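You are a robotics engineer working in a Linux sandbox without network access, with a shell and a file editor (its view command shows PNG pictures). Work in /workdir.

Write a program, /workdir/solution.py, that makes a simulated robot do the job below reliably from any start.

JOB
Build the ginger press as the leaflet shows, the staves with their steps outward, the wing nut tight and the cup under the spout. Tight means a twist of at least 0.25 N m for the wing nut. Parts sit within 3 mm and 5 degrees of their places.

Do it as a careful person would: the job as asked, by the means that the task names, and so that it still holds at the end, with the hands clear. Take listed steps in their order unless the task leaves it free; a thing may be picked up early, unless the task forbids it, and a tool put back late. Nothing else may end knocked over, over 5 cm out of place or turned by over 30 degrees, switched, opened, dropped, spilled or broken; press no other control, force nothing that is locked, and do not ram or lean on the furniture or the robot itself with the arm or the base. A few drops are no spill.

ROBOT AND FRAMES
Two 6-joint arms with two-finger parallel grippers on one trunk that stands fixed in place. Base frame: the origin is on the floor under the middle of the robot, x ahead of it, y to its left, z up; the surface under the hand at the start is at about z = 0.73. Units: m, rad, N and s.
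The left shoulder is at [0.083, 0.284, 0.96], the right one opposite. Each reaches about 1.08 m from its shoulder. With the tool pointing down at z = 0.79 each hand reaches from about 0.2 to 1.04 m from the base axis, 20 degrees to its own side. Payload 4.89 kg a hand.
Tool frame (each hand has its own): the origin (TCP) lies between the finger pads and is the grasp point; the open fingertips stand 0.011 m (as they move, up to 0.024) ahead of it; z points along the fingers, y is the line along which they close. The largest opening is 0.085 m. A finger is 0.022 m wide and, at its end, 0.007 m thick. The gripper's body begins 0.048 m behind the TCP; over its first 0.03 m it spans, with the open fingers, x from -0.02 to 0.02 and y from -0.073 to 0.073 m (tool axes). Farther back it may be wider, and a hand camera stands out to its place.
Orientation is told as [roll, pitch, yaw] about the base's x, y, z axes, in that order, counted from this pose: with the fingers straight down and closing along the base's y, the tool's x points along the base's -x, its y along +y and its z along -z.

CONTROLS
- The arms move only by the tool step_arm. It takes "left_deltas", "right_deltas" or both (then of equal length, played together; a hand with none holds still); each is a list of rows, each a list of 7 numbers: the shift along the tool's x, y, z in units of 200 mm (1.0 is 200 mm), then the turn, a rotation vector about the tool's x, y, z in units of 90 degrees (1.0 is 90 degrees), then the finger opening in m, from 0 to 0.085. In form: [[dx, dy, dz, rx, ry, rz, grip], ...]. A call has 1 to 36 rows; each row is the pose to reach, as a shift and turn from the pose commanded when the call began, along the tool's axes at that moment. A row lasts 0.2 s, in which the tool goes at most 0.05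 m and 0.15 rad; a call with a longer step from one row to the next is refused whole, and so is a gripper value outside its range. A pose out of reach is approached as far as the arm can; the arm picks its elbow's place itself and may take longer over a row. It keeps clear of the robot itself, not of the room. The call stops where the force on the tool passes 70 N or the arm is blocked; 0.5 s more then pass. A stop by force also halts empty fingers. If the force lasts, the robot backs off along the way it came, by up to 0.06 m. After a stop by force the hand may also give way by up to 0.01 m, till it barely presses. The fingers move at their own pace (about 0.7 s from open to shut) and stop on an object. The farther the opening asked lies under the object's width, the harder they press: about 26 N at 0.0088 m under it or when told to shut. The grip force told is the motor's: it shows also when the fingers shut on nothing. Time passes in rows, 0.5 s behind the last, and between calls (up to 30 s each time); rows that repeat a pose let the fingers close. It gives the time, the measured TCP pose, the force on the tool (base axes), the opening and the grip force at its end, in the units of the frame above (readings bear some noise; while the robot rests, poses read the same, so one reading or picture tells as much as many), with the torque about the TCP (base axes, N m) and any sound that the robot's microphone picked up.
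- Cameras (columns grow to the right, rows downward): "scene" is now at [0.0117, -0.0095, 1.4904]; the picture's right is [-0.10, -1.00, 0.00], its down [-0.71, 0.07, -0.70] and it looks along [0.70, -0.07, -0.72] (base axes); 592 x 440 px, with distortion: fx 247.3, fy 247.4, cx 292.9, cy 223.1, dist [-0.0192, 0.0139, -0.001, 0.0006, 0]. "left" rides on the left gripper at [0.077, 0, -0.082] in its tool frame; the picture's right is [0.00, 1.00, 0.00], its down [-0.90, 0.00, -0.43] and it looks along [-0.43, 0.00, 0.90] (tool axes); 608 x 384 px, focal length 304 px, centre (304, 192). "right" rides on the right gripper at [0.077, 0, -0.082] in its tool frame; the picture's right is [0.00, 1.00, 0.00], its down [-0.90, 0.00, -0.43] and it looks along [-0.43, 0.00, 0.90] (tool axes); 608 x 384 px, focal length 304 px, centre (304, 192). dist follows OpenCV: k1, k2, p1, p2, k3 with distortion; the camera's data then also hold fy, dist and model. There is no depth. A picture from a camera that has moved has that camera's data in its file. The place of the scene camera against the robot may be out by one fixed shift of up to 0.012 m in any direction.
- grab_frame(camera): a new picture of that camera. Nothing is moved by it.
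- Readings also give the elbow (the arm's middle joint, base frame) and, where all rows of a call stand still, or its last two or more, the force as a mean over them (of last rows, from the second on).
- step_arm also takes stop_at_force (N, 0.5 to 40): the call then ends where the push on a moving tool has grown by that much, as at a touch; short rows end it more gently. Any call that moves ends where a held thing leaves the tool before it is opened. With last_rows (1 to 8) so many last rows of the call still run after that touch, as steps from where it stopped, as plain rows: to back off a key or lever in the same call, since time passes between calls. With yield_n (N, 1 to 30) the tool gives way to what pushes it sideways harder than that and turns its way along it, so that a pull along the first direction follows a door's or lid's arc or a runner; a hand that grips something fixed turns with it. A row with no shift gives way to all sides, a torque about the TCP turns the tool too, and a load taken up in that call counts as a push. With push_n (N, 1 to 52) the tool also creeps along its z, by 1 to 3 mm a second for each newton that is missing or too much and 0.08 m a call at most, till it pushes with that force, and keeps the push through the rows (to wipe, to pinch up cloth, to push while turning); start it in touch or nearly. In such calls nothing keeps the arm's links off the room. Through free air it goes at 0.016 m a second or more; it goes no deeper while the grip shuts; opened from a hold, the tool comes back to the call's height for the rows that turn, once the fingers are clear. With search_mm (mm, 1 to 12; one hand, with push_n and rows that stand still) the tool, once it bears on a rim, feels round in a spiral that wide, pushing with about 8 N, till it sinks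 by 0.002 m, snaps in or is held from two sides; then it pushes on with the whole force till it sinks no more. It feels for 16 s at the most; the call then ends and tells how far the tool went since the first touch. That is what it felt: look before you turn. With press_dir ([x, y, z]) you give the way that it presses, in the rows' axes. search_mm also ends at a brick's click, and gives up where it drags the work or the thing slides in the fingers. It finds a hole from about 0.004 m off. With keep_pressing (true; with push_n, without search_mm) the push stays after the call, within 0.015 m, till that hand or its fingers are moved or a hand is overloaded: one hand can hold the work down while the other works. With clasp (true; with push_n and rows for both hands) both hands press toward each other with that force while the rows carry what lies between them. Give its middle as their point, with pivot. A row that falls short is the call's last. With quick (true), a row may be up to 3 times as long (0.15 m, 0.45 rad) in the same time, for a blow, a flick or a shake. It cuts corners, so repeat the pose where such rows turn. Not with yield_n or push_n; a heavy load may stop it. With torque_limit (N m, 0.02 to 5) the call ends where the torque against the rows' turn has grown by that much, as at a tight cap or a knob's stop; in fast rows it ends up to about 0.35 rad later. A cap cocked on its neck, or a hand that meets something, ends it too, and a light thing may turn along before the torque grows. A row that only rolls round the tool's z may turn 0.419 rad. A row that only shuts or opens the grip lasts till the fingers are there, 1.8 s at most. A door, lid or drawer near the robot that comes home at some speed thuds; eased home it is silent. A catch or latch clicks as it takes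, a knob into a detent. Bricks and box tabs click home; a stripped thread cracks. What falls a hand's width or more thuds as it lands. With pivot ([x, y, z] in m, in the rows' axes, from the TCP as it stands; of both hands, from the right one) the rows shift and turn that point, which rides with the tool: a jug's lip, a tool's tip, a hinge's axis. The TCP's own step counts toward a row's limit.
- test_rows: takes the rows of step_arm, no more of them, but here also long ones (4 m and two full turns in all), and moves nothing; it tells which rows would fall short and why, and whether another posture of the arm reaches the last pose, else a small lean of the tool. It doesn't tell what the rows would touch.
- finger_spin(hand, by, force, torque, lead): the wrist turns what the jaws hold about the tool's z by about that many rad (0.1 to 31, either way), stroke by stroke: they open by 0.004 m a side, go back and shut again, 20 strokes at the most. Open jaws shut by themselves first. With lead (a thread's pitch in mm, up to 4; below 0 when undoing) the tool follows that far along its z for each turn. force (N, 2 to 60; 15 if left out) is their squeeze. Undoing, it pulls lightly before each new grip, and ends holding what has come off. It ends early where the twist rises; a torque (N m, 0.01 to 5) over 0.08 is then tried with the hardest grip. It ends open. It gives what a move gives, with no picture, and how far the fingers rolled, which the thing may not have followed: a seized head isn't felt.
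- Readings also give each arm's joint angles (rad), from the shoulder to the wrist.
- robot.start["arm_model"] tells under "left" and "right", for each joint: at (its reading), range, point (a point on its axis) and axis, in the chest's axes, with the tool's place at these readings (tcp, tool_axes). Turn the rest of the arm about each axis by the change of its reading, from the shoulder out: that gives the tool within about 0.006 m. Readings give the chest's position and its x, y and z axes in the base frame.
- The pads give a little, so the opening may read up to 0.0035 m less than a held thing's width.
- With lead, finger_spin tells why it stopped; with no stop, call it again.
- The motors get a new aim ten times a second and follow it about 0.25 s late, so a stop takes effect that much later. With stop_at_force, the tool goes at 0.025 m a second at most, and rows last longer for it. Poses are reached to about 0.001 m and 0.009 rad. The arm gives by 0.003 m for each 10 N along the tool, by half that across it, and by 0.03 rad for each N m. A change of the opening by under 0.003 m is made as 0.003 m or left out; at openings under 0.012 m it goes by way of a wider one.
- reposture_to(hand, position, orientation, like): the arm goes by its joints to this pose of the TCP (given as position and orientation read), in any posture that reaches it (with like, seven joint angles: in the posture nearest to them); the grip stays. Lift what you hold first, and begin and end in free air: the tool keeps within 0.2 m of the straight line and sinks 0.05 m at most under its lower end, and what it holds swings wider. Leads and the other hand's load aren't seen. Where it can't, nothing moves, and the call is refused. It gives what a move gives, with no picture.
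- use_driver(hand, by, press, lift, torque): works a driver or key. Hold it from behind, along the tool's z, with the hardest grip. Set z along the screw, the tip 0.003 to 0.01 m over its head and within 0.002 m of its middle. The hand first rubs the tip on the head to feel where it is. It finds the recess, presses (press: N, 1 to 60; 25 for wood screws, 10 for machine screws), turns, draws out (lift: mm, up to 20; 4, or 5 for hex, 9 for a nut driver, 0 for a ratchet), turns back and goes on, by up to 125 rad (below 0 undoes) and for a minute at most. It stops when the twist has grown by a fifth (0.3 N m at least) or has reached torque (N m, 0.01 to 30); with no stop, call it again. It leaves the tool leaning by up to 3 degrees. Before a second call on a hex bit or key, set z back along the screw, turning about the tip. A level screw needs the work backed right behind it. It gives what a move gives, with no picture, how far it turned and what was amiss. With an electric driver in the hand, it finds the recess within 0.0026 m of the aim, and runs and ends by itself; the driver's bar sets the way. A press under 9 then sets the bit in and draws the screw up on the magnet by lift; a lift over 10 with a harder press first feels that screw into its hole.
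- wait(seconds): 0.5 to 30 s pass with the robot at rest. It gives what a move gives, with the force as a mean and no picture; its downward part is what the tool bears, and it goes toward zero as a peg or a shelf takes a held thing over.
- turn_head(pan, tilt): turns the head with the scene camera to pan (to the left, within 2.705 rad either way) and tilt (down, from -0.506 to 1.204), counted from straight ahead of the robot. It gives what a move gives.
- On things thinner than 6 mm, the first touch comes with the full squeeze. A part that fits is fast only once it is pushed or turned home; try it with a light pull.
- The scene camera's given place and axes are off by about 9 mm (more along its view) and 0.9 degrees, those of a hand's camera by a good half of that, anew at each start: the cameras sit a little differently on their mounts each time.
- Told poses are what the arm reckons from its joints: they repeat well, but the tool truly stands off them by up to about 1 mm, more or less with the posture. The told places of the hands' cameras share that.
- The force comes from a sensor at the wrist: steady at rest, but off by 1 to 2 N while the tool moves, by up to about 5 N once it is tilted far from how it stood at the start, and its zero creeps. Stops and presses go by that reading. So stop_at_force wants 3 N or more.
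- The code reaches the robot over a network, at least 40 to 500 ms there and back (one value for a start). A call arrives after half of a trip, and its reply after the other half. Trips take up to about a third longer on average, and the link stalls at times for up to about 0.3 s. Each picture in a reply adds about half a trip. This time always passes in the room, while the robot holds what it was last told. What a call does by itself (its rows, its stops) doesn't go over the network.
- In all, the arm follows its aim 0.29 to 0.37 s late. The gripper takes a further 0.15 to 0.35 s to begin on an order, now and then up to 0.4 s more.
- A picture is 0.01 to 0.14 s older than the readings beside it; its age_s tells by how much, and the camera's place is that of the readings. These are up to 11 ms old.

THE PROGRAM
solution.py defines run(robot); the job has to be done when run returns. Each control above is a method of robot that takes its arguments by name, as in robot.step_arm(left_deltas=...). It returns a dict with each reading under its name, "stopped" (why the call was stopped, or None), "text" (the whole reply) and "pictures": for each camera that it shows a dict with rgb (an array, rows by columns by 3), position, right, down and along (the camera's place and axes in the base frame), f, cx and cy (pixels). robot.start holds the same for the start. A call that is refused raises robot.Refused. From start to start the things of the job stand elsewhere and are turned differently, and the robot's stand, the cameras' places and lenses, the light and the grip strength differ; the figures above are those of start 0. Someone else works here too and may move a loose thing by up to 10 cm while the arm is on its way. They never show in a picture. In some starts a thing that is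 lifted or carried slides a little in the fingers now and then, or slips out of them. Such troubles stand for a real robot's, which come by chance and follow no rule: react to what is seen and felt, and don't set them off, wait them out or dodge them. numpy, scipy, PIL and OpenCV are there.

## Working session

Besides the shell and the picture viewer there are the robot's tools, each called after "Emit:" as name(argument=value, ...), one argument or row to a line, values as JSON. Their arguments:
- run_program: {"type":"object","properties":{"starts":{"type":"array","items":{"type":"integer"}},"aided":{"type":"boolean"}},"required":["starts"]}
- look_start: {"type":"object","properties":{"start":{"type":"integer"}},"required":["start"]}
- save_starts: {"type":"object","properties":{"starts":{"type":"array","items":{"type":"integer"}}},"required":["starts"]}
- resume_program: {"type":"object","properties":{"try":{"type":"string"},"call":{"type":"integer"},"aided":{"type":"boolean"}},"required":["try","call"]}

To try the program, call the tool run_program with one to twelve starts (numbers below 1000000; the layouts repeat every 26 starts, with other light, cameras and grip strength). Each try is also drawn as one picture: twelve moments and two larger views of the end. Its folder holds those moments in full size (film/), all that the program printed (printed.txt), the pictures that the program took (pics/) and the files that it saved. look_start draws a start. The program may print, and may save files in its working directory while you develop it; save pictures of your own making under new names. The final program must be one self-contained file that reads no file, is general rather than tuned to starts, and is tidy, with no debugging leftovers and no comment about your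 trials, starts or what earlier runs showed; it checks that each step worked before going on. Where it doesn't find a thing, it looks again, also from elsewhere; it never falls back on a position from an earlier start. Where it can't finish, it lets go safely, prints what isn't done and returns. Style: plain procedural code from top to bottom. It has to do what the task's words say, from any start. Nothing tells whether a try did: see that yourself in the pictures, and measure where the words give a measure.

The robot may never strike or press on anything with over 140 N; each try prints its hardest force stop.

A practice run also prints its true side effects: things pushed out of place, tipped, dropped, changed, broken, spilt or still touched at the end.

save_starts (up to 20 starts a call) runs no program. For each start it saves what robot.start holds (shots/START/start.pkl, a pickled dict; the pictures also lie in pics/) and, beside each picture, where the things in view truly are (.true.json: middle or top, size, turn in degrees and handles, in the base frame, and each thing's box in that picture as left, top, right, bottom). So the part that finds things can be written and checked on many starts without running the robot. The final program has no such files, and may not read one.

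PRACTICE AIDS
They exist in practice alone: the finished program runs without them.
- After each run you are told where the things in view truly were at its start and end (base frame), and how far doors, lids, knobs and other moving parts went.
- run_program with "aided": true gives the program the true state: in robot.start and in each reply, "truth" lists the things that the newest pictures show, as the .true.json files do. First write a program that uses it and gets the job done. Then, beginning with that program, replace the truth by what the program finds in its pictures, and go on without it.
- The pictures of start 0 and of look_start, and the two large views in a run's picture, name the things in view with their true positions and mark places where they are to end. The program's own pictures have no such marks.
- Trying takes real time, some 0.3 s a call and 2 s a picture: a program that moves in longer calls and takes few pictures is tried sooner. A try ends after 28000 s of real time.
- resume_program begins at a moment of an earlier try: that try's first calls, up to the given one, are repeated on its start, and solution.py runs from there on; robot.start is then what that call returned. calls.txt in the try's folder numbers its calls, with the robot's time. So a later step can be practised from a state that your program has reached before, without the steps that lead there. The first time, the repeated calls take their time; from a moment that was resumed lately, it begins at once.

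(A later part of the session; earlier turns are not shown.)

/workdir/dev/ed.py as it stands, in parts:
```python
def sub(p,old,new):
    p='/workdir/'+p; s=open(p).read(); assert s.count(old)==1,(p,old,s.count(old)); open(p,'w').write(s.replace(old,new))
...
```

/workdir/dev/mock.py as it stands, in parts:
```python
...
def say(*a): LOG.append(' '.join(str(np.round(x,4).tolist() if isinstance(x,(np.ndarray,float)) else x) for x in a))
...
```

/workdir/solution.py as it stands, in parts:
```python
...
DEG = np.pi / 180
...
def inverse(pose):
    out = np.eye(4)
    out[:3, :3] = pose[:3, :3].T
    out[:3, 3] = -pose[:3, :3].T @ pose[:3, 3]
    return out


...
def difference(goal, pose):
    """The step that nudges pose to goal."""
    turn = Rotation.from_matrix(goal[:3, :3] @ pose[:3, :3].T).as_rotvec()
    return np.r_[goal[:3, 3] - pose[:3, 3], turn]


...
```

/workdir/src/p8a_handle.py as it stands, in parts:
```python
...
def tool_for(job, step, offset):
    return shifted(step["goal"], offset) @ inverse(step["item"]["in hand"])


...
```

```bash
cd /workdir; cat src/p8a_handle.py
```

```text
# ---------------------------------------------------------------- taking and putting

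SQUEEZE = {"puck": 0.007, "cup": 0.005}
PLAY = {"wide hoop": 0.0026, "narrow hoop": 0.0024, "cup": 0.0028}
DRAG_FORCE = 4.0
IN_HAND = (0.003, 0.0007, 0.003, 0.02, 0.1, 0.02)
SLIDES = [frame((x, 0, z), (0, turn * DEG, 0)) for turn in (0, 12, -12)
          for x, z in ((0, 0), (0, 0.005), (0, -0.005), (0.005, 0), (-0.005, 0), (0, 0.01))]
SEATED = (0.002, 0.002, 0.003, 0.03, 0.03, 0.05)
SPUN = (0.0015, 0.0015, 0.001, 0.01, 0.01, 0.3)
FEELERS = [radius * level(2 * np.pi * k / count) for radius, count in ((0, 1), (0.0012, 4), (0.0024, 6)) for k in range(count)]


def settle(job, hand, goal, point):
    """Moves to goal and trims the aim until this point of the tool truly stands where it should."""
    aim = goal
    for _ in range(3):
        stopped = move(job, hand, aim, stride=0.012, swing=0.06)
        if stopped:
            raise Setback(stopped)
        off = carry(goal, point) - carry(job["tool"][hand], point)
        if np.abs(off[:2]).max() < 0.0006:
            break
        aim = shifted(aim, 0.8 * off)
    if norm(off) > 0.004:
        raise Setback("the %s hand doesn't get where it is sent" % hand)
    return aim


def last_look(job, hand, item):
    """The part's pose in a new picture from just above, and how sure that is. A racked stave goes by the whole rack."""
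    view = take_view(job, hand)
    if "hole" not in item:
        return judge([view], item["name"], item, standing(job, item))
    rack = thing(rack_with([other["hole"] for other in job["parts"] if "hole" in other]), job["fixtures"]["rack"]["pose"])
    rack, share = fit_pose([view], rack, beside_rack(job), (0.003, 0.003, 0.0003, 0.003, 0.003, 0.03), reaches=(4, 2.5, 1.5))
    say("  rack", round(share, 2), (difference(rack["pose"], job["fixtures"]["rack"]["pose"])[[0, 1, 2, 5]] * (1000, 1000, 1000, 1 / DEG)).round(1))
    if share < 0.3:
        return item["pose"], 0.0
    set_rack(job, rack["pose"])
    return judge([view], "stave", item, standing(job, item), RACKED, reaches=(2.5, 1.5))


def miss(item, what):
    """Notes that the part isn't as it was thought to be, so that it is looked for anew."""
    item.update(state="lost", misses=item.get("misses", 0) + 1)
    if item["misses"] > 1:
        item.pop("hole", None)
    raise Setback(what % item["name"])


def take(job, step):
    """Grips the part, after a last look at it from just above."""
    hand, item, tool = step["hand"], step["item"], step["start"] @ step["grasp"]
    own_turn, lift = inverse(item["pose"]) @ step["start"], way_up(job, item)
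    make_room(job, hand, [tool, shifted(tool, lift)], step["opening"])
    job["grip"][hand] = step["opening"]
    go(job, hand, shifted(tool, lift))
    pose, sureness = last_look(job, hand, item)
    moved = difference(pose @ own_turn @ step["grasp"], tool)
    say("  seen", item["name"], round(sureness, 2), (moved[:3] * 1000).round(1), (moved[3:] / DEG).round(1))
    if sureness < 0.4:
        miss(item, "the %s isn't where it was")
    item["pose"], tool = pose @ own_turn, nudged(tool, moved)
    if norm(moved[:3]) > 0.004 or norm(moved[3:]) > 12 * DEG:
        raise Setback("the %s has shifted" % item["name"])
    job["way out"][hand] = [shifted(tool, lift)]
    aim = settle(job, hand, shifted(tool, lift - UP * 0.02), np.zeros(3))
    stopped = move(job, hand, shifted(aim, UP * 0.02 - lift), stride=0.004, stop_at_force=7)
    if job["tool"][hand][2, 3] > tool[2, 3] + (0.002 if stopped else 0.005):
        miss(item, "the fingers met something over the %s")
    width = set_grip(job, hand, step["width"] - SQUEEZE.get(item["name"], 0.012))
    say("  grip", round(step["width"] * 1000, 1), round(width * 1000, 1), job["reply"][hand + "_gripper_force"], job["reply"][hand + "_ft_force"], (difference(job["tool"][hand], tool)[:3] * 1000).round(1))
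    if not -0.004 < width - step["width"] < 0.0025:
        set_grip(job, hand, step["opening"])
        miss(item, "the fingers didn't close on the %s as they should")
    item.pop("hole", None)
    item.update({"state": "held", "in hand": inverse(step["grasp"]), "width": step["width"]})
    job["load"][hand] = item


def shove(job, item):
    """Brings a part that lies too near to other things into the open, with the shut fingers behind it or lightly on it."""
    found = plan_shove(job, item)
    say("  shove", found and (found[0], found[1][:3, 3].round(3).tolist(), found[1][2, :3].round(2).tolist(), found[2][:2].round(3).tolist(), found[3]))
    if found is not None:
        (hand, tool, travel, drags), lift = found, way_up(job, item)
        make_room(job, hand, [shifted(tool, offset) for offset in (lift, 0, travel, travel + lift)], SHUT)
        set_grip(job, hand, SHUT)
        go(job, hand, shifted(tool, lift))
        job["way out"][hand] = [job["aim"][hand]]
        if drags:
            push = float(np.clip(DRAG_FORCE + force_on(job, hand)[2], 1, 10))
            how = dict(push_n=push, press_dir=(-tool[2, :3]).tolist())
            lower(job, hand, lift[2])
        else:
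            how = dict(stop_at_force=6)
            move(job, hand, tool, stride=0.004, stop_at_force=4)
        start = job["aim"][hand]
        say("  touch", how, (difference(job["tool"][hand], tool)[:3] * 1000).round(1))
        if abs(start[2, 3] - tool[2, 3]) < 0.004:
            stopped = play(job, hand, [start] * 3 * drags + between(hand, start, shifted(start, travel), 0.003, 0.05), **how)
            job["way out"][hand] = [shifted(start, lift), start] if stopped else [shifted(start, travel + lift)]
            item["pose"] = shifted(item["pose"], job["tool"][hand][:3, 3] - start[:3, 3])
    miss(item, "there was no room to take the %s")


def post_observer(job, hand, target, tools):
    """Brings the other hand's camera to where it sees the target from another side than this hand's does at tools[0]."""
    other, opening = OTHER[hand], job["width"][hand] + 0.02
    own_view = unit(carry(tools[0], CAMERA_AT) - target)
    job["grip"][other] = FULL_OPENING

    def suits(pose):
        eye = carry(pose, CAMERA_AT)
        return (norm(target - eye) < 0.34 and unit(target - eye) @ pose[:3, :3] @ CAMERA_ALONG > 0.96
                and abs(unit(eye - target) @ own_view) < 0.8 and unit(eye - target)[2] < 0.8
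                and np.isinf(first_hit([hand_at(tools[0], job["width"][hand])], eye, (target - eye)[None], 0.004)[0])
                and all(arms_are_apart(other, pose, FULL_OPENING, tool, min(opening, FULL_OPENING)) for tool in tools))

    if suits(job["aim"][other]) and job["width"][other] > 0.08:
        return
    pose = viewpoint(job, other, target, bearing(other, target) - 22 * DEG * HANDS[other], 55 * DEG, 0.0, 0.23, suits)
    if pose is None or not try_going(job, other, pose):
        say("  no observer")
        park(job, other)


def anchored(job, view, things):
    """The view with its camera shifted a little, so that the disc and the spindle show where they stand."""
    press, shift = job["press"], np.zeros(3)
    covers = [item for item in things if "name" in item]
    open_rims = np.ones(len(DISC_EDGES), bool)
    for item in covers:
        open_rims &= gap(item["model"]["solids"], carry(inverse(item["pose"]) @ press, DISC_EDGES[:, :3])) > 0.002
    for reach in (3, 2):
        moved = dict(view, camera=shifted(view["camera"], shift))
        *disc, weights = match_disc(moved, press, reach, covers + [job["fixtures"]["spindle"]])
        points, targets, normals, weights = (np.concatenate(pair) for pair in zip(
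            (*disc, weights * open_rims), match_edges(moved, job["fixtures"]["spindle"], reach, covers)))
        shift = solve(lambda x: dot(project(view, carry(press, points) - x) - targets, normals), weights, [0.0007] * 3, shift, 0.5)
    say("    anchor", view["hand"], (shift * 1000).round(1), round(weights.sum()))
    return dict(view, camera=shifted(view["camera"], shift))


def views_of(job, item, hands, on_press):
    """New pictures from those of the hands that have the part in view."""
    views = []
    for hand in hands:
        tool = job["tool"][hand]
        if unit(middle_of(item) - carry(tool, CAMERA_AT)) @ tool[:3, :3] @ CAMERA_ALONG > 0.75:
            view = take_view(job, hand)
            views.append(anchored(job, view, standing(job, item) + [item]) if on_press else view)
    return views


def measure_load(job, hand, on_press):
    """Finds out from pictures how the part lies in the hand, where it may have slid. Tells whether it was made out."""
    item, tool = job["load"][hand], job["tool"][hand]
    item["pose"] = tool @ item["in hand"]
    views, things = views_of(job, item, HANDS if on_press else [hand], on_press), standing(job)
    if not views:
        return False
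    pads = tool @ frame((0, 0, fingertip(item["width"]) - 0.007))
    fits = [judge(views, item["name"], item, things, IN_HAND, axes=pads, reaches=(3, 2.5, 1.5))]
    for slide in SLIDES if fits[0][1] < 0.68 else SLIDES[:1]:
        guess = dict(item, pose=pads @ slide @ inverse(pads) @ item["pose"])
        fits.append(judge(views, item["name"], guess, things, IN_HAND, axes=pads @ slide))
    pose, sureness = max(fits, key=lambda fit: fit[1] + 0.03 * (fit is fits[0]))
    change = difference(inverse(pads) @ pose @ inverse(item["pose"]) @ pads, np.eye(4))
    say("  in hand", len(views), round(fits[0][1], 2), round(sureness, 2), (change[:3] * 1000).round(1), (change[3:] / DEG).round(1), "foot", (difference(pose, item["pose"])[:3] * 1000).round(1), "w", round(job["width"][hand] * 1000, 1))
    if sureness > 0.35:
        item.update({"pose": pose, "in hand": inverse(tool) @ pose})
    return sureness > 0.35


def line_up(job, step, offset):
    """Holds the part at this offset from its goal, going by pictures of it."""
    hand, item, on_press = step["hand"], step["item"], step["place"]["on_press"]
    for _ in range(4):
        if not measure_load(job, hand, on_press) and on_press:
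            raise Setback("the %s wasn't made out in the hand" % item["name"])
        off = difference(shifted(step["goal"], offset), item["pose"])
        small = norm(off[:3]) < 0.003 and norm(off[3:]) < 2.5 * DEG
        if not small:
            tool = tool_for(job, step, np.zeros(3))
            details = check_put(job, hand, item, step["place"], step["goal"], tool, item["width"])[1]
            if details is None or not reachable(hand, np.array([tool, tool_for(job, step, offset)])).all():
                if not on_press and norm(off[3:]) < 6 * DEG:
                    return
                raise Setback("the %s has slid too far in the hand" % item["name"])
            step["drop"], step["release"] = details
            make_room(job, hand, [tool, tool_for(job, step, offset)], job["width"][hand])
        move(job, hand, tool_for(job, step, offset), stride=0.01, swing=0.05)
        if small:
            return
    raise Setback("the %s doesn't keep still in the hand" % item["name"])


def tool_for(job, step, offset):
    return shifted(step["goal"], offset) @ inverse(step["item"]["in hand"])


def height_over_goal(job, step):
    return (job["tool"][step["hand"]] @ step["item"]["in hand"])[2, 3] - step["goal"][2, 3]


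def insert(job, step):
    """Lowers the part into its place; where it bears on the rim of the opening, it tries a little to each side."""
    hand, drop, entry, push = step["hand"], step["drop"], step["place"]["entry"], step["place"]["push"]
    foot = step["item"]["in hand"][:3, 3]
    if height_over_goal(job, step) > entry + 0.012:
        stopped = move(job, hand, tool_for(job, step, UP * (entry + 0.007)), stride=0.005, stop_at_force=5)
        if stopped:
            raise Setback("the %s met something on its way down" % step["place"]["name"])
    rim = entry - min(0.004, entry / 2)
    for feeler in FEELERS:
        aim = settle(job, hand, tool_for(job, step, UP * (entry + 0.003) + feeler), foot)
        depth = entry + 0.003 - max(drop, entry - 0.007)
        stopped = move(job, hand, shifted(aim, -UP * depth), stride=0.0015, stop_at_force=push)
        say("  entry", (feeler * 1000).round(1), "off", ((carry(job["tool"][hand], foot) - step["goal"][:3, 3]) * 1000).round(1), bool(stopped), job["reply"][hand + "_ft_force"])
        if not stopped or height_over_goal(job, step) < rim:
            break
        rim = max(rim, height_over_goal(job, step) - 0.0025)
        move(job, hand, aim)
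    else:
        raise Setback("the %s doesn't go into its place" % step["place"]["name"])
    rest = height_over_goal(job, step) - drop
    if rest > 0.001:
        stopped = move(job, hand, shifted(job["aim"][hand], -UP * rest), stride=0.004, stop_at_force=push + 2)
        say("  down", round(height_over_goal(job, step) * 1000, 1), bool(stopped), job["reply"][hand + "_ft_force"])
        if stopped and height_over_goal(job, step) > max(step["place"]["drops"]) + 0.003:
            raise Setback("the %s sticks on its way down" % step["place"]["name"])


def lower(job, hand, height):
    """Lowers the hand's load, which hangs at about this height, until it bears on something."""
    for depth, stride in ((height - 0.006, 0.004), (0.012, 0.001)):
        if move(job, hand, shifted(job["aim"][hand], -UP * depth), stride=stride, stop_at_force=4):
            return


def release(job, hand, opening, **record):
    """Lets go, notes what has become of the part and draws back."""
    job["load"][hand].update(record)
    job["load"][hand] = None
    set_grip(job, hand, opening)
    back_out(job, hand)


def put(job, step):
    """Puts the held part in its place, lets go and draws back."""
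    hand, place, item = step["hand"], step["place"], step["item"]
    tools = [tool_for(job, step, offset) for offset in place["way"] + [np.zeros(3)]]
    if place["on_press"]:
        item["goal"] = step["goal"]
    make_room(job, hand, tools, step["release"])
    go(job, hand, tools[0])
    if place["on_press"]:
        post_observer(job, hand, step["goal"][:3, 3] + place["way"][0], tools)
    for number, offset in enumerate(place["way"]):
        if number and move(job, hand, tool_for(job, step, offset), stride=0.005, stop_at_force=5):
            raise Setback("the %s met something on its way" % item["name"])
        line_up(job, step, offset)
        job["way out"][hand].append(job["aim"][hand])
    if place["on_press"]:
        insert(job, step)
    else:
        lower(job, hand, height_over_goal(job, step))
        say("  lowered", round(height_over_goal(job, step) * 1000, 1))
    state = "placed" if place["on_press"] else "lost" if step["topples"] else "loose"
    release(job, hand, step["release"], pose=step["goal"], state=state, put_by=hand)


def lay_aside(job, hand):
    """Sets the hand's load on the table: in a way in which it can lie or, failing that, just as it is held."""
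    item = job["load"][hand]
    step = set_down(job, item, yaw_of(item["pose"]), hand)
    say("set down", item["name"], step and step["goal"][:3, 3].round(3).tolist())
    if step is not None:
        return put(job, step)
    tool = job["aim"][hand]
    for spot, _ in handy_spots(job, item):
        if try_going(job, hand, shifted(tool, spot + 0.14 * UP - tool[:3, 3])):
            break
    job["way out"][hand] = [job["aim"][hand]]
    lower(job, hand, carry(job["aim"][hand] @ item["in hand"], item["model"]["points"])[:, 2].min() - job["table z"])
    return release(job, hand, item["width"] + 0.018, pose=job["tool"][hand] @ item["in hand"], state="lost")


def turn_from(item, pose, goal):
    """How far the part at this pose is turned from the goal; not at all where its turn doesn't matter."""
    turns = KINDS[item["name"]]["turns"]
    return 0.0 if turns == ROUND or item["name"] == "wing nut" else wrap(yaw_of(pose) - yaw_of(goal), 2 * np.pi / turns)


def sits_at(item, pose, goal):
    """Whether the part at this pose is where the goal puts it, and turned as it should be."""
    off = carry(pose, item["model"]["middle"]) - carry(goal, item["model"]["middle"])
    return (norm(off[:2]) < PLAY.get(item["name"], 0.004) and -0.007 < off[2] < 0.003 and tilt_of(pose) < 5 * DEG
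            and abs(turn_from(item, pose, goal)) < (4.5 if item["name"] == "stave" else 3.5) * DEG)


def check_seat(job, item):
    """Makes sure by pictures, if need be from other sides, that the part sits in the place where it was put."""
    views, things, middle, hand = views_of(job, item, HANDS, True), standing(job, item), middle_of(item), item["put_by"]
    for turn in (None, 0, 45 * DEG, -45 * DEG):
        if turn is not None:
            side = viewpoint(job, hand, middle, bearing(hand, middle) + turn, 55 * DEG, 0.0, 0.22)
            if side is None:
                continue
            go(job, hand, side)
            views = views[-1:] + views_of(job, item, [hand], True)
        if not views:
            continue
        fits = [judge(views, item["name"], dict(item, pose=shifted(item["pose"], UP * rise)), things, SEATED)
                for rise in (0, 0.005, 0.01)]
        pose, sureness = max(fits, key=lambda fit: fit[1] + 0.03 * (fit is fits[0]))
        say("  seated", len(views), [round(f[1], 2) for f in fits], ((middle_of(dict(item, pose=pose)) - middle) * 1000).round(1), (difference(pose, item["pose"])[3:] / DEG).round(1))
        if sureness > 0.43 and sits_at(item, pose, item["pose"]):
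            item["state"] = "fitted"
            return
    miss(item, "the %s doesn't sit in its place")


def turn_back(job, item):
    """Grips a fitted part that has been turned, and turns it back about the spindle without lifting it."""
    step = plan(job, item, [seat(item["name"], item["pose"], [UP * HOVER], drops=(0.0,))])
    say("turn back", item["name"], step and describe(step))
    if step is not None:
        hand, press = step["hand"], job["press"]
        take(job, step)
        back = press @ flat(0, 0, 0, -turn_from(item, item["pose"], item["goal"])) @ inverse(press)
        move(job, hand, back @ job["aim"][hand], stride=0.002, swing=0.03, stop_at_force=8)
        job["way out"][hand] = [back @ pose for pose in job["way out"][hand]]
        release(job, hand, step["opening"], pose=back @ item["pose"], state="fitted")


def true_up(job):
    """Looks whether a falling part has turned a fitted hoop or the block, and turns the first such one back."""
    clamped = any(item.get("tight") for item in job["parts"])
    items = [item for item in parts_in(job, "fitted") if "hoop" in item["name"] or (item["name"] == "block" and not clamped)]
    spot = job["press"][:3, 3] + 0.04 * UP
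    views = [view for turn in (-50, 50) for view in look_at(job, spot, turn, 35, 0.21)] if items else []
    for item in items:
        guesses = [dict(item, pose=item["pose"] @ flat(0, 0, 0, turn * DEG), state="placed") for turn in (0, 25, -25, 55, -55, 90)]
        fits = [judge(views, item["name"], guess, standing(job, item), SPUN) for guess in guesses if views]
        pose, sureness = max(fits, key=lambda fit: fit[1] + 0.03 * (fit is fits[0]), default=(None, 0.0))
        say("  true_up", item["name"], [round(f[1], 2) for f in fits], fits and round(turn_from(item, pose, item["goal"]) / DEG, 1))
        if sureness > 0.5 and abs(turn_from(item, pose, item["goal"])) > 3.5 * DEG and item.get("turned back", 0) < 2:
            item.update({"pose": pose, "turned back": item.get("turned back", 0) + 1})
            turn_back(job, item)
            raise Setback("the %s had been turned" % item["name"])
    job["shaken"] = False
```

```bash
cd /workdir; cat src/p8b_nut.py src/p9_run.py; cat dev/dbg.py; cat dev/mkresume.py
```

```text
# ---------------------------------------------------------------- screwing the wing nut down

PITCH, NUT_OPENING = 0.00175, 0.072
# Twists in N m. The first two count from the friction of the thread's free run.
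TIGHT, AMPLY_TIGHT, TWIST_LIMIT = 0.3, 0.41, 0.65
# Across the hub and across the wing tips: the width, the height over the nut's foot and how far the grip may slip round.
NUT_GRIPS = ((0.024, 0.013, 60 * DEG), (0.0574, 0.02, 22 * DEG))


def wrench(job, yaw, lean, height, quarter):
    """The tool on the nut at this height: across the hub for an even quarter, across the wing tips for an odd one."""
    width, above_foot, _ = NUT_GRIPS[quarter % 2]
    return job["press"] @ leaning((0, 0, height + above_foot), yaw, lean) @ frame((0, 0, 0.004 - fingertip(width)))


def choose_swing(job, nut):
    """The hand and the lean with which the tool can swing farthest round the spindle, and the ends of that swing."""
    things, options = room(job, nut), []
    for hand in HANDS:
        for lean in np.arange(0, 46, 7.5) * DEG:
            def is_free(yaw):
                tools = np.array([wrench(job, yaw, lean, height, 0) for height in (NUT_HOME, NUT_START + 0.012)])
                return (reachable(hand, tools, 0.012).all() and arm_is_clear(hand, tools[0], things)
                        and distance(hand_at(tools[0], NUT_OPENING), things, 0.005) >= 0.005)

            middle, ends = bearing(hand, job["press"][:3, 3]) - yaw_of(job["press"]), []
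            for way in (-1, 1):
                steps = next((k for k in range(21) if not is_free(middle + way * k * 5 * DEG)), 21)
                ends.append(middle + way * (steps - 1) * 5 * DEG)
            quarters = min(2, int((ends[1] - ends[0]) / (95 * DEG)))
            if quarters > 0:
                options.append((lean - quarters, hand, lean, *ends))
    if not options:
        raise Unfinished("no hand can swing round the wing nut")
    return min(options)[1:]


def twist_on_nut(job, hand):
    """The torque about the spindle with which the nut resists being turned clockwise."""
    force = force_on(job, hand)
    lever = job["tool"][hand][:3, 3] - job["press"][:3, 3]
    return job["reply"][hand + "_torque"][2] + np.cross(lever, force)[2]


def see_nut(job, hand, nut):
    """Fits the height and the turn of the nut on the spindle to a new picture."""
    views, things, fits = views_of(job, nut, [hand], True), standing(job, nut), []
    for turn in (0, 20, -20, 40, -40, 65, -65, 90):
        guess = dict(nut, pose=nut["pose"] @ flat(0, 0, 0, turn * DEG))
        fits.append(judge(views, "wing nut", guess, things, (0.0004, 0.0004, 0.002, 0.01, 0.01, 0.3)))
        if fits[0][1] > 0.7:
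            break
    pose, sureness = max(fits, key=lambda fit: fit[1])
    local = inverse(job["press"]) @ pose
    say("  nut", len(fits), round(sureness, 2), "z", round(local[2, 3] * 1000, 1), "dyaw", round(difference(pose, nut["pose"])[5] / DEG, 1))
    if sureness < 0.4:
        miss(nut, "the %s isn't on the spindle")
    nut["pose"] = job["press"] @ flat(0, 0, local[2, 3], yaw_of(local))
    return local[2, 3], yaw_of(local)


def steps_between(first, last, size):
    return np.linspace(first, last, int(abs(last - first) / size) + 2)[1:]


def stroke(job, hand, nut, lean, yaw, swing, friction):
    """Swings the open fingers back from yaw, grips the nut and turns it on, to the end of the swing or till it is tight.

    Gives the tool's new yaw, the greatest twist and whether the nut has come to bear.
    """
    low, high = swing
    height, turn = see_nut(job, hand, nut)
    quarter = int((high - turn) // (np.pi / 2))
    start, (width, _, slip) = turn + quarter * np.pi / 2, NUT_GRIPS[quarter % 2]

    def screwed(to):
        return wrench(job, to, lean, height - 0.001 - PITCH * (start - to) / (2 * np.pi), quarter)

    stopped = play(job, hand, [wrench(job, each, lean, height, quarter) for each in steps_between(yaw, start, 0.13)])
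    job["way out"][hand] = [shifted(job["aim"][hand], UP * 0.025)]
    idle = twist_on_nut(job, hand)
    if stopped or abs(set_grip(job, hand, width - 0.012) - width) > 0.004:
        raise Setback("the fingers didn't close on the wing nut as they should")
    pace = 0.12 if height > NUT_HOME + 0.003 else 0.04
    bears = play(job, hand, [screwed(each) for each in steps_between(start, low, pace)], torque_limit=0.13 + max(friction, 0.04))
    yaw = low + np.pi / 2 + wrap(yaw_of(inverse(job["press"]) @ job["tool"][hand]) + np.pi / 2 - low)
    job["way out"][hand] = [shifted(job["aim"][hand], UP * 0.025)]
    twist, last = twist_on_nut(job, hand) - idle, max(low - 5 * DEG, yaw - slip)
    say("  stroke", quarter % 2, round(start / DEG), round(yaw / DEG), "w", round(job["width"][hand] * 1000, 1), "twist", round(idle, 3), round(twist, 3), job["reply"][hand + "_gripper_force"], "t", job["reply"]["clock"])
    trace = []
    while bears and twist < friction + AMPLY_TIGHT and yaw > last:
        yaw -= DEG
        peaked = play(job, hand, [screwed(yaw)], torque_limit=TWIST_LIMIT - twist)
        reading = twist_on_nut(job, hand) - idle
        twist = TWIST_LIMIT if peaked else max(twist, reading)
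        trace.append(round(reading * 100) if not peaked else "P")
    nut["pose"] = job["press"] @ flat(0, 0, height - PITCH * (start - yaw) / (2 * np.pi), turn + yaw - start)
    set_grip(job, hand, NUT_OPENING)
    if trace:
        say("    trace", *trace, "idle after", round(twist_on_nut(job, hand), 3))
    return yaw, twist, bool(bears)


def tighten(job, nut):
    """Turns the nut down stroke by stroke, until it bears on the washer with more than the twist that counts as tight."""
    hand, lean, *swing = choose_swing(job, nut)
    say("swing", hand, lean / DEG, swing[0] / DEG, swing[1] / DEG)
    go(job, OTHER[hand], parked(OTHER[hand]))
    job["grip"][hand] = NUT_OPENING
    go(job, hand, wrench(job, swing[0], lean, NUT_START + 0.012, 0))
    yaw, free_twists, bearing_twists = swing[0], [0.04], []
    for _ in range(45):
        friction = float(np.clip(np.median(free_twists), 0.02, 0.15))
        yaw, twist, bears = stroke(job, hand, nut, lean, yaw, swing, friction)
        (bearing_twists if bears else free_twists).append(twist)
        if twist >= friction + AMPLY_TIGHT or sum(each >= friction + TIGHT for each in bearing_twists) > 1:
            back_out(job, hand)
            if see_nut(job, hand, nut)[0] > NUT_HOME + 0.003:
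                raise Unfinished("the wing nut jams before it is down")
            nut["tight"] = True
            return
    raise Unfinished("the wing nut doesn't get tight")


# ---------------------------------------------------------------- the job

def clear_hands(job):
    """Draws both hands back into free air and sets down what one of them still holds."""
    for hand in HANDS:
        if job["load"][hand] is None and job["way out"][hand] and job["reply"][hand + "_gripper_force"] > 5:
            set_grip(job, hand, job["width"][hand] + 0.014)
        back_out(job, hand)
    for hand in HANDS:
        if job["load"][hand] is not None:
            lay_aside(job, hand)


def fill(job, place):
    """Brings a part of the right kind to its place or on its way there, unless one has fallen right into it."""
    loose = [item for item in parts_in(job, "loose") if item["name"] == place["name"]]
    for item in loose:
        if sits_at(item, item["pose"], place["poses"][0]):
            say("already in place", item["name"])
            item.update(state="fitted", goal=place["poses"][0])
            return
    step = next_plan(job, place)
    if step is None:
        shove(job, min(loose, key=lambda item: "hole" in item))
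    say(place["name"], "t=%d" % job["reply"]["clock"], "call", job["robot"].n, "press" if step["place"]["on_press"] else ("table", step["goal"][:3, 3].round(3).tolist()), describe(step))
    job["tag"] = place["name"]
    take(job, step)
    back_out(job, step["hand"])
    put(job, step)


def new_job(robot):
    job = dict(robot=robot, tool={}, width={}, aim={}, fixtures={}, grip=dict.fromkeys(HANDS, FULL_OPENING),
               offset={hand: np.zeros(3) for hand in HANDS}, mount={hand: np.eye(4) for hand in HANDS},
               zoom=dict.fromkeys(HANDS, 1.0), load=dict.fromkeys(HANDS), shaken=False, dice=np.random.default_rng(0))
    job.update({"table z": 0.73, "last grip": dict(job["grip"])})
    job["way out"], job["out of reach"] = {hand: [] for hand in HANDS}, {hand: [] for hand in HANDS}
    job["parts"] = [dict(part("stave", None), state="lost", hole=hole) for hole in range(len(RACK_HOLES))]
    job["parts"] += [dict(part(name, None), state="lost") for name in ["puck", *KINDS] if name != "stave"]
    note(job, robot.start)
    return job


def next_step(job):
    """Does the next thing that is to be done. Tells whether the job is finished."""
    clear_hands(job)
    if "bare spots" not in job:
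        get_bearings(job)
    for item in parts_in(job, "placed"):
        check_seat(job, item)
    for item in parts_in(job, "fitted"):
        if item["name"] == "wing nut" and not item.get("tight"):
            job["tag"] = "screw"
            tighten(job, item)
    seats = press_seats(job["press"])[len(parts_in(job, "fitted")):]
    if seats:
        look_for_lost(job)
        if job["shaken"]:
            true_up(job)
        fill(job, seats[0])
    return not seats


def build_press(job):
    """Goes through the steps, each with a limited number of tries."""
    tries = {}
    while True:
        done = len(parts_in(job, "fitted"))
        job["tries"] = tries[done] = tries.get(done, 0) + 1
        if job["tries"] > 25:
            raise Unfinished("too many tries at one step")
        try:
            if next_step(job):
                return
        except (Setback, job["robot"].Refused) as setback:
            say("SETBACK", setback)
            print("Trying again:", setback)


def withdraw(job):
    """Empties the hands and parks them clear of the work."""
    for _ in range(3):
        try:
            clear_hands(job)
            for hand in HANDS:
                go(job, hand, parked(hand))
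            return
        except (Setback, job["robot"].Refused) as setback:
            print("While drawing the hands back:", setback)


def run(robot):
    job = new_job(robot)
    try:
        build_press(job)
        say("DONE", job["reply"]["clock"])
        print("The press is built.")
    except Unfinished as reason:
        say("UNFINISHED", reason)
        print("Not finished:", reason)
        print("Not in place:", ", ".join(item["name"] for item in job["parts"] if item["state"] != "fitted") or "nothing")
        if not any(item.get("tight") for item in job["parts"]):
            print("The wing nut isn't tight.")
    withdraw(job)


import pickle as _pk, time as _tm, traceback as _tb
_N=[0]; _TRUTH=[None]
def say(*a):
    with open('out.txt','a') as f: print(*[np.round(x,4).tolist() if isinstance(x,(np.ndarray,float)) else x for x in a],file=f)
class Spy:
    def __init__(s,r): s.r=r; s.Refused=r.Refused; s.start=r.start; s.n=0
    def __getattr__(s,k):
        def f(**kw):
            out=getattr(s.r,k)(**kw); s.n+=1
            if k=='grab_frame': _TRUTH[0]=out.get('truth')
            else:
                t=out['text']; extra=[l for l in t.split('\n') if any(w in l for w in ('thud','click','crack','short','sound','heard'))]
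                if out.get('stopped') or extra: say('   #',s.n,k,'STOP '+str(out['stopped'])[:90] if out.get('stopped') else '',' | '.join(extra)[:200])
            return out
        return f
def describe(st):
    T0=st['start']@st['grasp']; T1=st['goal']@st['grasp']; h=st['hand']; tip=carry(st['grasp'],(0,0,fingertip(st['width'])-.004))
    return '%s c=%.2f w=%.1f at %s lean %d/%d up%d sp %d/%d roll %d/%d op %.1f drop %.1f rel %.1f'%(h[0],st['cost'],st['width']*1e3,(tip*1e3).round().astype(int).tolist(),np.arccos(min(1,-T0[2,2]))/DEG+.5,np.arccos(min(1,-T1[2,2]))/DEG+.5,T1[2,0]>0.01,posture(h,T0)['spare']*1e3,posture(h,T1)['spare']*1e3,posture(h,T0)['roll']/DEG,posture(h,T1)['roll']/DEG,st['opening']*1e3,st['drop']*1e3,st['release']*1e3)
def _state(job):
    return dict(tool=dict(job['tool']),aim=dict(job['aim']),grip=dict(job['grip']),width=dict(job['width']),press=job.get('press'),clock=job['reply']['clock'],tag=job.get('tag'),call=job['robot'].n,
                parts=[{k:x for k,x in p.items() if k!='model'} for p in job['parts']],fixtures={k:x['pose'] for k,x in job['fixtures'].items()},offset=dict(job['offset']),mount=dict(job['mount']),zoom=dict(job['zoom']))
_take_view=take_view
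def take_view(job,hand):
    v=_take_view(job,hand); v['n']=_N[0]; _N[0]+=1
    with open('views.pkl','ab') as f:
        _pk.dump(dict(_state(job),n=v['n'],hand=hand,told=v['told'],camera=v['camera'],f=v['f'],told_f=v['told_f'],centre=v['centre'],rgb=cv2.imencode('.png',v['rgb'].astype(np.uint8))[1],truth=_TRUTH[0]),f)
    if job.get('tag') not in ('cal','survey'): say('    v%d'%v['n'],hand[0],'call',job['robot'].n)
    return v
_survey=survey; _calibrate=calibrate; _run=run
def survey(job,*a,**k):
    t=job.get('tag'); job['tag']='survey'; out=_survey(job,*a,**k); job['tag']=t; return out
def calibrate(job,*a,**k):
    job['tag']='cal'; return _calibrate(job,*a,**k)
def save_state(job,name):
    with open('states.pkl','ab') as f: _pk.dump(dict(_state(job),bare=job['bare spots'],place=name),f)
_take=take
def take(job,step):
    save_state(job,step['item']['name']); return _take(job,step)
def run(robot):
    try: _run(Spy(robot))
    except Exception: say(_tb.format_exc())
import pickle,sys,glob,base64,zlib,numpy as np
d=sorted(glob.glob(f'/workdir/runs/*{sys.argv[1]}'))[-1]; S=[]
with open(d+'/states.pkl','rb') as f:
    while True:
        try: S.append(pickle.load(f))
        except EOFError: break
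done=lambda s:sum(p['state']=='fitted' for p in s['parts'])
if sys.argv[2][0]=='v':
    with open(d+'/views.pkl','rb') as f:
        while True:
            v=pickle.load(f)
            if v['n']==int(sys.argv[2][1:]): break
    s=dict(S[-1],**{k:v[k] for k in ('parts','fixtures','grip')},call=int(sys.argv[3]),aim={})
    for p in s['parts']:
        if p['state']=='lost' and 'goal' not in p and len(sys.argv)>4: p['goal']=s['press']@np.array([[0,-1,0,0],[1,0,0,0],[0,0,1,float(sys.argv[4])],[0,0,0,1]])
        if p['state']=='held': p['state']='loose'; p['pose']=v['tool'][v['hand']]@p['in hand']; p['pose'][2,3]=s['press'][2,3]-.08
elif sys.argv[2][0]=='c': s=[s for s in S if s['call']==int(sys.argv[2][1:])][-1]
else: s=[s for s in S if done(s)==int(sys.argv[2])][0]
print(d,'call',s['call'],s['place'],s['clock'])
open('/workdir/dev/resume.py','w').write('''

import base64 as _b64, zlib as _zl
def get_bearings(job):
    s=_pk.loads(_zl.decompress(_b64.b64decode(%r)))
    job['robot'].n=s['call']
    job.update(parts=[dict(p,model=KINDS[p['name']]['model']) for p in s['parts']],offset=s['offset'],mount=s['mount'],zoom=s['zoom'],aim=s['aim'],grip=s['grip'])
    set_press(job,s['press']); job['bare spots']=s['bare']; job['room in front']=.25
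    for k,m in (('rack',RACK),('leaflet',LEAFLET)): job['fixtures'][k]=thing(m,s['fixtures'][k])
    job['last grip']=dict(job['grip']); note(job,job['robot'].start)
'''%base64.b64encode(zlib.compress(pickle.dumps(s))).decode())
```

```bash
cd /workdir; cat > /tmp/e7.py <<'EOF'
exec(open('dev/ed.py').read())
sub('src/p8b_nut.py','''            nut["tight"] = True
''','''            nut["tight"] = True
            print("The wing nut is tight, at a twist of %.2f N m." % max(bearing_twists, default=twist))
''')
EOF
python3 /tmp/e7.py
cat > dev/final.py <<'EOF'
import re,glob,sys
text=''.join(open(p).read() for p in sorted(glob.glob('/workdir/src/p*.py')))
out=[]
for line in text.split('\n'):
    s=line.strip()
    if s.startswith('say(') or s.startswith('job["tag"]') or s in ('trace = []','if trace:') or s.startswith('trace.append'): continue
    out.append(line)
text='\n'.join(out)
for w in ('say(','"tag"','trace','describe','"].n,','truth'):
    assert w not in text,w
compile(text,'solution.py','exec')
open(sys.argv[1] if len(sys.argv)>1 else '/workdir/solution.py','w').write(text)
print(len(out),'lines; longest',max(map(len,out)),'over 130:',sum(len(l)>130 for l in out))
EOF
python3 dev/final.py; python3 -m pyflakes solution.py 2>&1 | head; cat dev/mock.py; grep -n "#" solution.py | grep -v -- "-----"
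```

```text
2497 lines; longest 140 over 130: 6
python3.13: No module named pyflakes
# kinematic smoke test: python3 dev/mock.py TAG [drop probability] [seed]
exec(open('/workdir/dev/lib.py').read())
src=open('/workdir/dev/dbg.py').read(); exec(src[src.index('def describe'):src.index('def _state')])
tag=sys.argv[1]; PD=float(sys.argv[2]) if len(sys.argv)>2 else 0; rng=np.random.default_rng(int(sys.argv[3]) if len(sys.argv)>3 else 0)
S=states(tag)[0]; LOG=[]
def say(*a): LOG.append(' '.join(str(np.round(x,4).tolist() if isinstance(x,(np.ndarray,float)) else x) for x in a))
class Mock:
    class Refused(Exception): pass
    def __init__(s): s.T={h:S['tool'][h].copy() for h in HANDS}; s.w=dict.fromkeys(HANDS,.085); s.n=0; s.t=0; s.obj=dict.fromkeys(HANDS,0); s.nut=0; s.tq=0; s.low=1; s.start=s.reply()
    def reply(s,stopped=None):
        s.n+=1; r=dict(stopped=stopped,clock=s.t,text='')
        for h in HANDS:
            r.update({h+'_position':s.T[h][:3,3].copy(),h+'_orientation':Rotation.from_matrix(s.T[h][:3,:3]@POINTING_DOWN).as_euler('xyz'),h+'_grip_width':s.w[h],h+'_gripper_force':0,h+'_ft_force':[0,0,0],h+'_mean force':[0,0,0],h+'_torque':[0,0,s.tq]})
        return r
    def wait(s,seconds): s.t+=seconds; return s.reply()
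    def step_arm(s,**k):
        h='left' if 'left_deltas' in k else 'right'; T0=s.T[h]; assert 1<=len(k[h+'_deltas'])<=36
        for row in k[h+'_deltas']:
            T=T0@frame(np.array(row[:3])*.2,np.array(row[3:6])*np.pi/2); d=difference(T,s.T[h]); assert norm(d[:3])<=.05 and norm(d[3:])<=.15,d
            assert posture(h,T)['spare']>0,'reach'
            s.T[h]=T; s.t+=.2; s.w[h]=max(row[6],s.obj[h]); it=J['load'][h]
            if J.get('tag')=='screw' and row[6]<s.obj[h]:
                s.nut-=d[5]; s.tq=max(0,(s.nut-10)*1.4)
                if s.tq>.17 and k.get('torque_limit',1)<.2: return s.reply('torque')
            elif J.get('tag')=='screw': s.tq=0
            if it is not None and 'stop_at_force' not in k and rng.random()<PD/30:
                s.obj[h]=0; s.w[h]=row[6]; return s.reply('the held thing left the tool')
            if it is not None and k.get('stop_at_force') and carry(T@it['in hand'],it['model']['points'])[:,2].min()<J['table z']: return s.reply('force')
        return s.reply()
R=Mock()
_new=new_job
def new_job(r):
    global J; J=_new(r); return J
def get_bearings(job):
    j=job_of(S); job.update(parts=j['parts'],fixtures=j['fixtures']); set_press(job,S['press']); job['bare spots']=S['bare']; job['room in front']=.25
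def take_view(job,hand): return dict(hand=hand)
def anchored(job,view,things): return view
def judge(views,name,item,*a,**k): return item['pose'],.8
def fit_pose(views,item,*a,**k): return item,.8
def take_stock(job,views):
    for it in parts_in(job,'lost'):
        c=middle_of(it); rs=KINDS[it['name']]['rests']
        for k in range(1000):
            it['pose']=flat(*(c[:2]+rng.normal(0,.03+k*.001,2)),job['table z'],rng.uniform(0,6.28))@rs[rng.integers(len(rs)) if it['name']=='stave' or rng.random()<.3 else 0]
            if distance(it,standing(job,it),.1)>.001: break
        it['state']='loose'
def search_round(*a): pass
_take=take
def take(job,step):
    R.obj[step['hand']]=step['width']; _take(job,step)
_rel=release
def release(job,hand,*a,**k):
    R.obj[hand]=0; _rel(job,hand,*a,**k)
_wr=wrench
def wrench(job,yaw,lean,height,q):
    for h in HANDS: R.obj[h]=NUT_GRIPS[q%2][0] if job.get('tag')=='screw' else 0
    return _wr(job,yaw,lean,height,q)
_see=see_nut
def see_nut(job,hand,nut): z,y=_see(job,hand,nut); return (NUT_HOME if R.nut>9 else z),y
_ti=tighten
def tighten(job,nut): _ti(job,nut); job['tag']=''; R.obj=dict.fromkeys(HANDS,0)
if os.environ.get('OLD'): low_waypoints=lambda *a: []
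_go=find_route; TOP=[]; PATHS=[]
def find_route(job,hand,goal):
    t0=time.time(); rows=_go(job,hand,goal)
    if rows is None: say("NOROUTE",hand,job["aim"][hand][:3].round(2),goal[:3].round(2)); pickle.dump((dict(job,robot=None),hand,goal),open("/tmp/noroute.pkl","wb"))
    if rows and job['load'][hand] is not None: TOP.append((len(rows),'%s%d'%(job['load'][hand]['name'][0],1000*drop_risk(job,[job['aim'][hand]]+rows,job['load'][hand])),time.time()-t0)); PATHS.append([job['aim'][hand][:3,3]]+[(*r[:2,3],underside(r,job['load'][hand])) for r in rows])
    return rows
import io,contextlib
t=time.time()
try:
    with contextlib.redirect_stdout(io.StringIO()): run(R)
finally:
    open(f'/tmp/mock_{tag}.txt','w').write('\n'.join(LOG))
    print(tag,f'{time.time()-t:.0f}s',[l[:60].replace('SETBACK the ','') for l in LOG if l.split()[0] in('SETBACK','UNFINISHED','DONE','drag')],'relays',sum("('table'" in l for l in LOG),'noobs',sum('no observer' in l for l in LOG),'risk',' '.join(t[1] for t in TOP) if not PD else '','sum',sum(int(t[1][1:]) for t in TOP),'slowest route',round(max(t[2] for t in TOP),1)); pickle.dump((PATHS,S['press']),open(f'/tmp/paths_{tag}.pkl','wb'))
open('/tmp/mock_%s.log'%tag,'w').write('\n'.join(LOG))
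329:# The press's frame lies at the middle of the slotted disc's top, with the spout along its -y.
346:# Parts are looked for this far to each side of the press; the arms keep off what stands beyond the table's ends.
1586:# Fingers that point farther to the arm's own side than this sine bring the hand against the forearm.
2285:# Twists in N m. The first two count from the friction of the thread's free run.
2287:# Across the hub and across the wing tips: the width, the height over the nut's foot and how far the grip may slip round.
```

```bash
cd /workdir; cat > dev/lint.py <<'EOF'
import ast,builtins,symtable,sys
src=open('/workdir/solution.py').read(); top=symtable.symtable(src,'s','exec')
defined={s.get_name() for s in top.get_symbols() if s.is_assigned() or s.is_imported() or s.is_namespace()}
used=set()
def walk(t):
    for s in t.get_symbols():
        n=s.get_name()
        if s.is_referenced() and (s.is_global() or t is top):
            used.add(n)
            if n not in defined and not hasattr(builtins,n): print('undefined',n,t.get_name())
    for c in t.get_children(): walk(c)
walk(top); print('unused globals',defined-used)
for f in ast.walk(ast.parse(src)):
    if isinstance(f,ast.FunctionDef):
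        st={n.id for n in ast.walk(f) if isinstance(n,ast.Name) and isinstance(n.ctx,ast.Store)}|{a.arg for a in f.args.args}
        ld={n.id for n in ast.walk(f) if isinstance(n,ast.Name) and isinstance(n.ctx,ast.Load)}
        if st-ld-{'_'}: print('unused in',f.name,st-ld-{'_'})
EOF
python3 dev/lint.py; cp -r src dev/src_027
```

```text
unused globals {'run'}
unused in measure_load {'change'}
unused in tool_for {'job'}
```

```bash
cd /workdir; python3 - <<'EOF'
import re
p='src/p8a_handle.py'; t=open(p).read()
t=t.replace("    change = difference(inverse(pads) @ pose @ inverse(item[\"pose\"]) @ pads, np.eye(4))\n","")
t=t.replace("(change[:3] * 1000).round(1), (change[3:] / DEG).round(1), ","")
t=t.replace("tool_for(job, step,","tool_for(step,")
open(p,'w').write(t)
EOF
grep -n "tool_for(job" src/*.py dev/dbg.py; python3 dev/final.py; python3 dev/lint.py; export OMP_NUM_THREADS=1; timeout 500 python3 dev/mock.py 020_start9 0.02 7 2>&1 | tail -4 | cut -c1-200; python3 dev/final.py; head -5 dev/lib.py; tail -22 solution.py
```

```text
2496 lines; longest 140 over 130: 6
unused globals {'run'}
020_start9 114s ['DONE 574.2'] relays 1 noobs 0 risk  sum 737 slowest route 2.5
2496 lines; longest 140 over 130: 6
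import time,pickle,glob,sys,json,os
exec(''.join(open(f).read() for f in sorted(glob.glob('/workdir/src/p*.py'))))
def rdir(tag): return sorted(glob.glob(f'/workdir/runs/*{tag}'))[-1]
def load(tag,which=None):
    out=[]
    """Empties the hands and parks them clear of the work."""
    for _ in range(3):
        try:
            clear_hands(job)
            for hand in HANDS:
                go(job, hand, parked(hand))
            return
        except (Setback, job["robot"].Refused) as setback:
            print("While drawing the hands back:", setback)


def run(robot):
    job = new_job(robot)
    try:
        build_press(job)
        print("The press is built.")
    except Unfinished as reason:
        print("Not finished:", reason)
        print("Not in place:", ", ".join(item["name"] for item in job["parts"] if item["state"] != "fitted") or "nothing")
        if not any(item.get("tight") for item in job["parts"]):
            print("The wing nut isn't tight.")
    withdraw(job)
```

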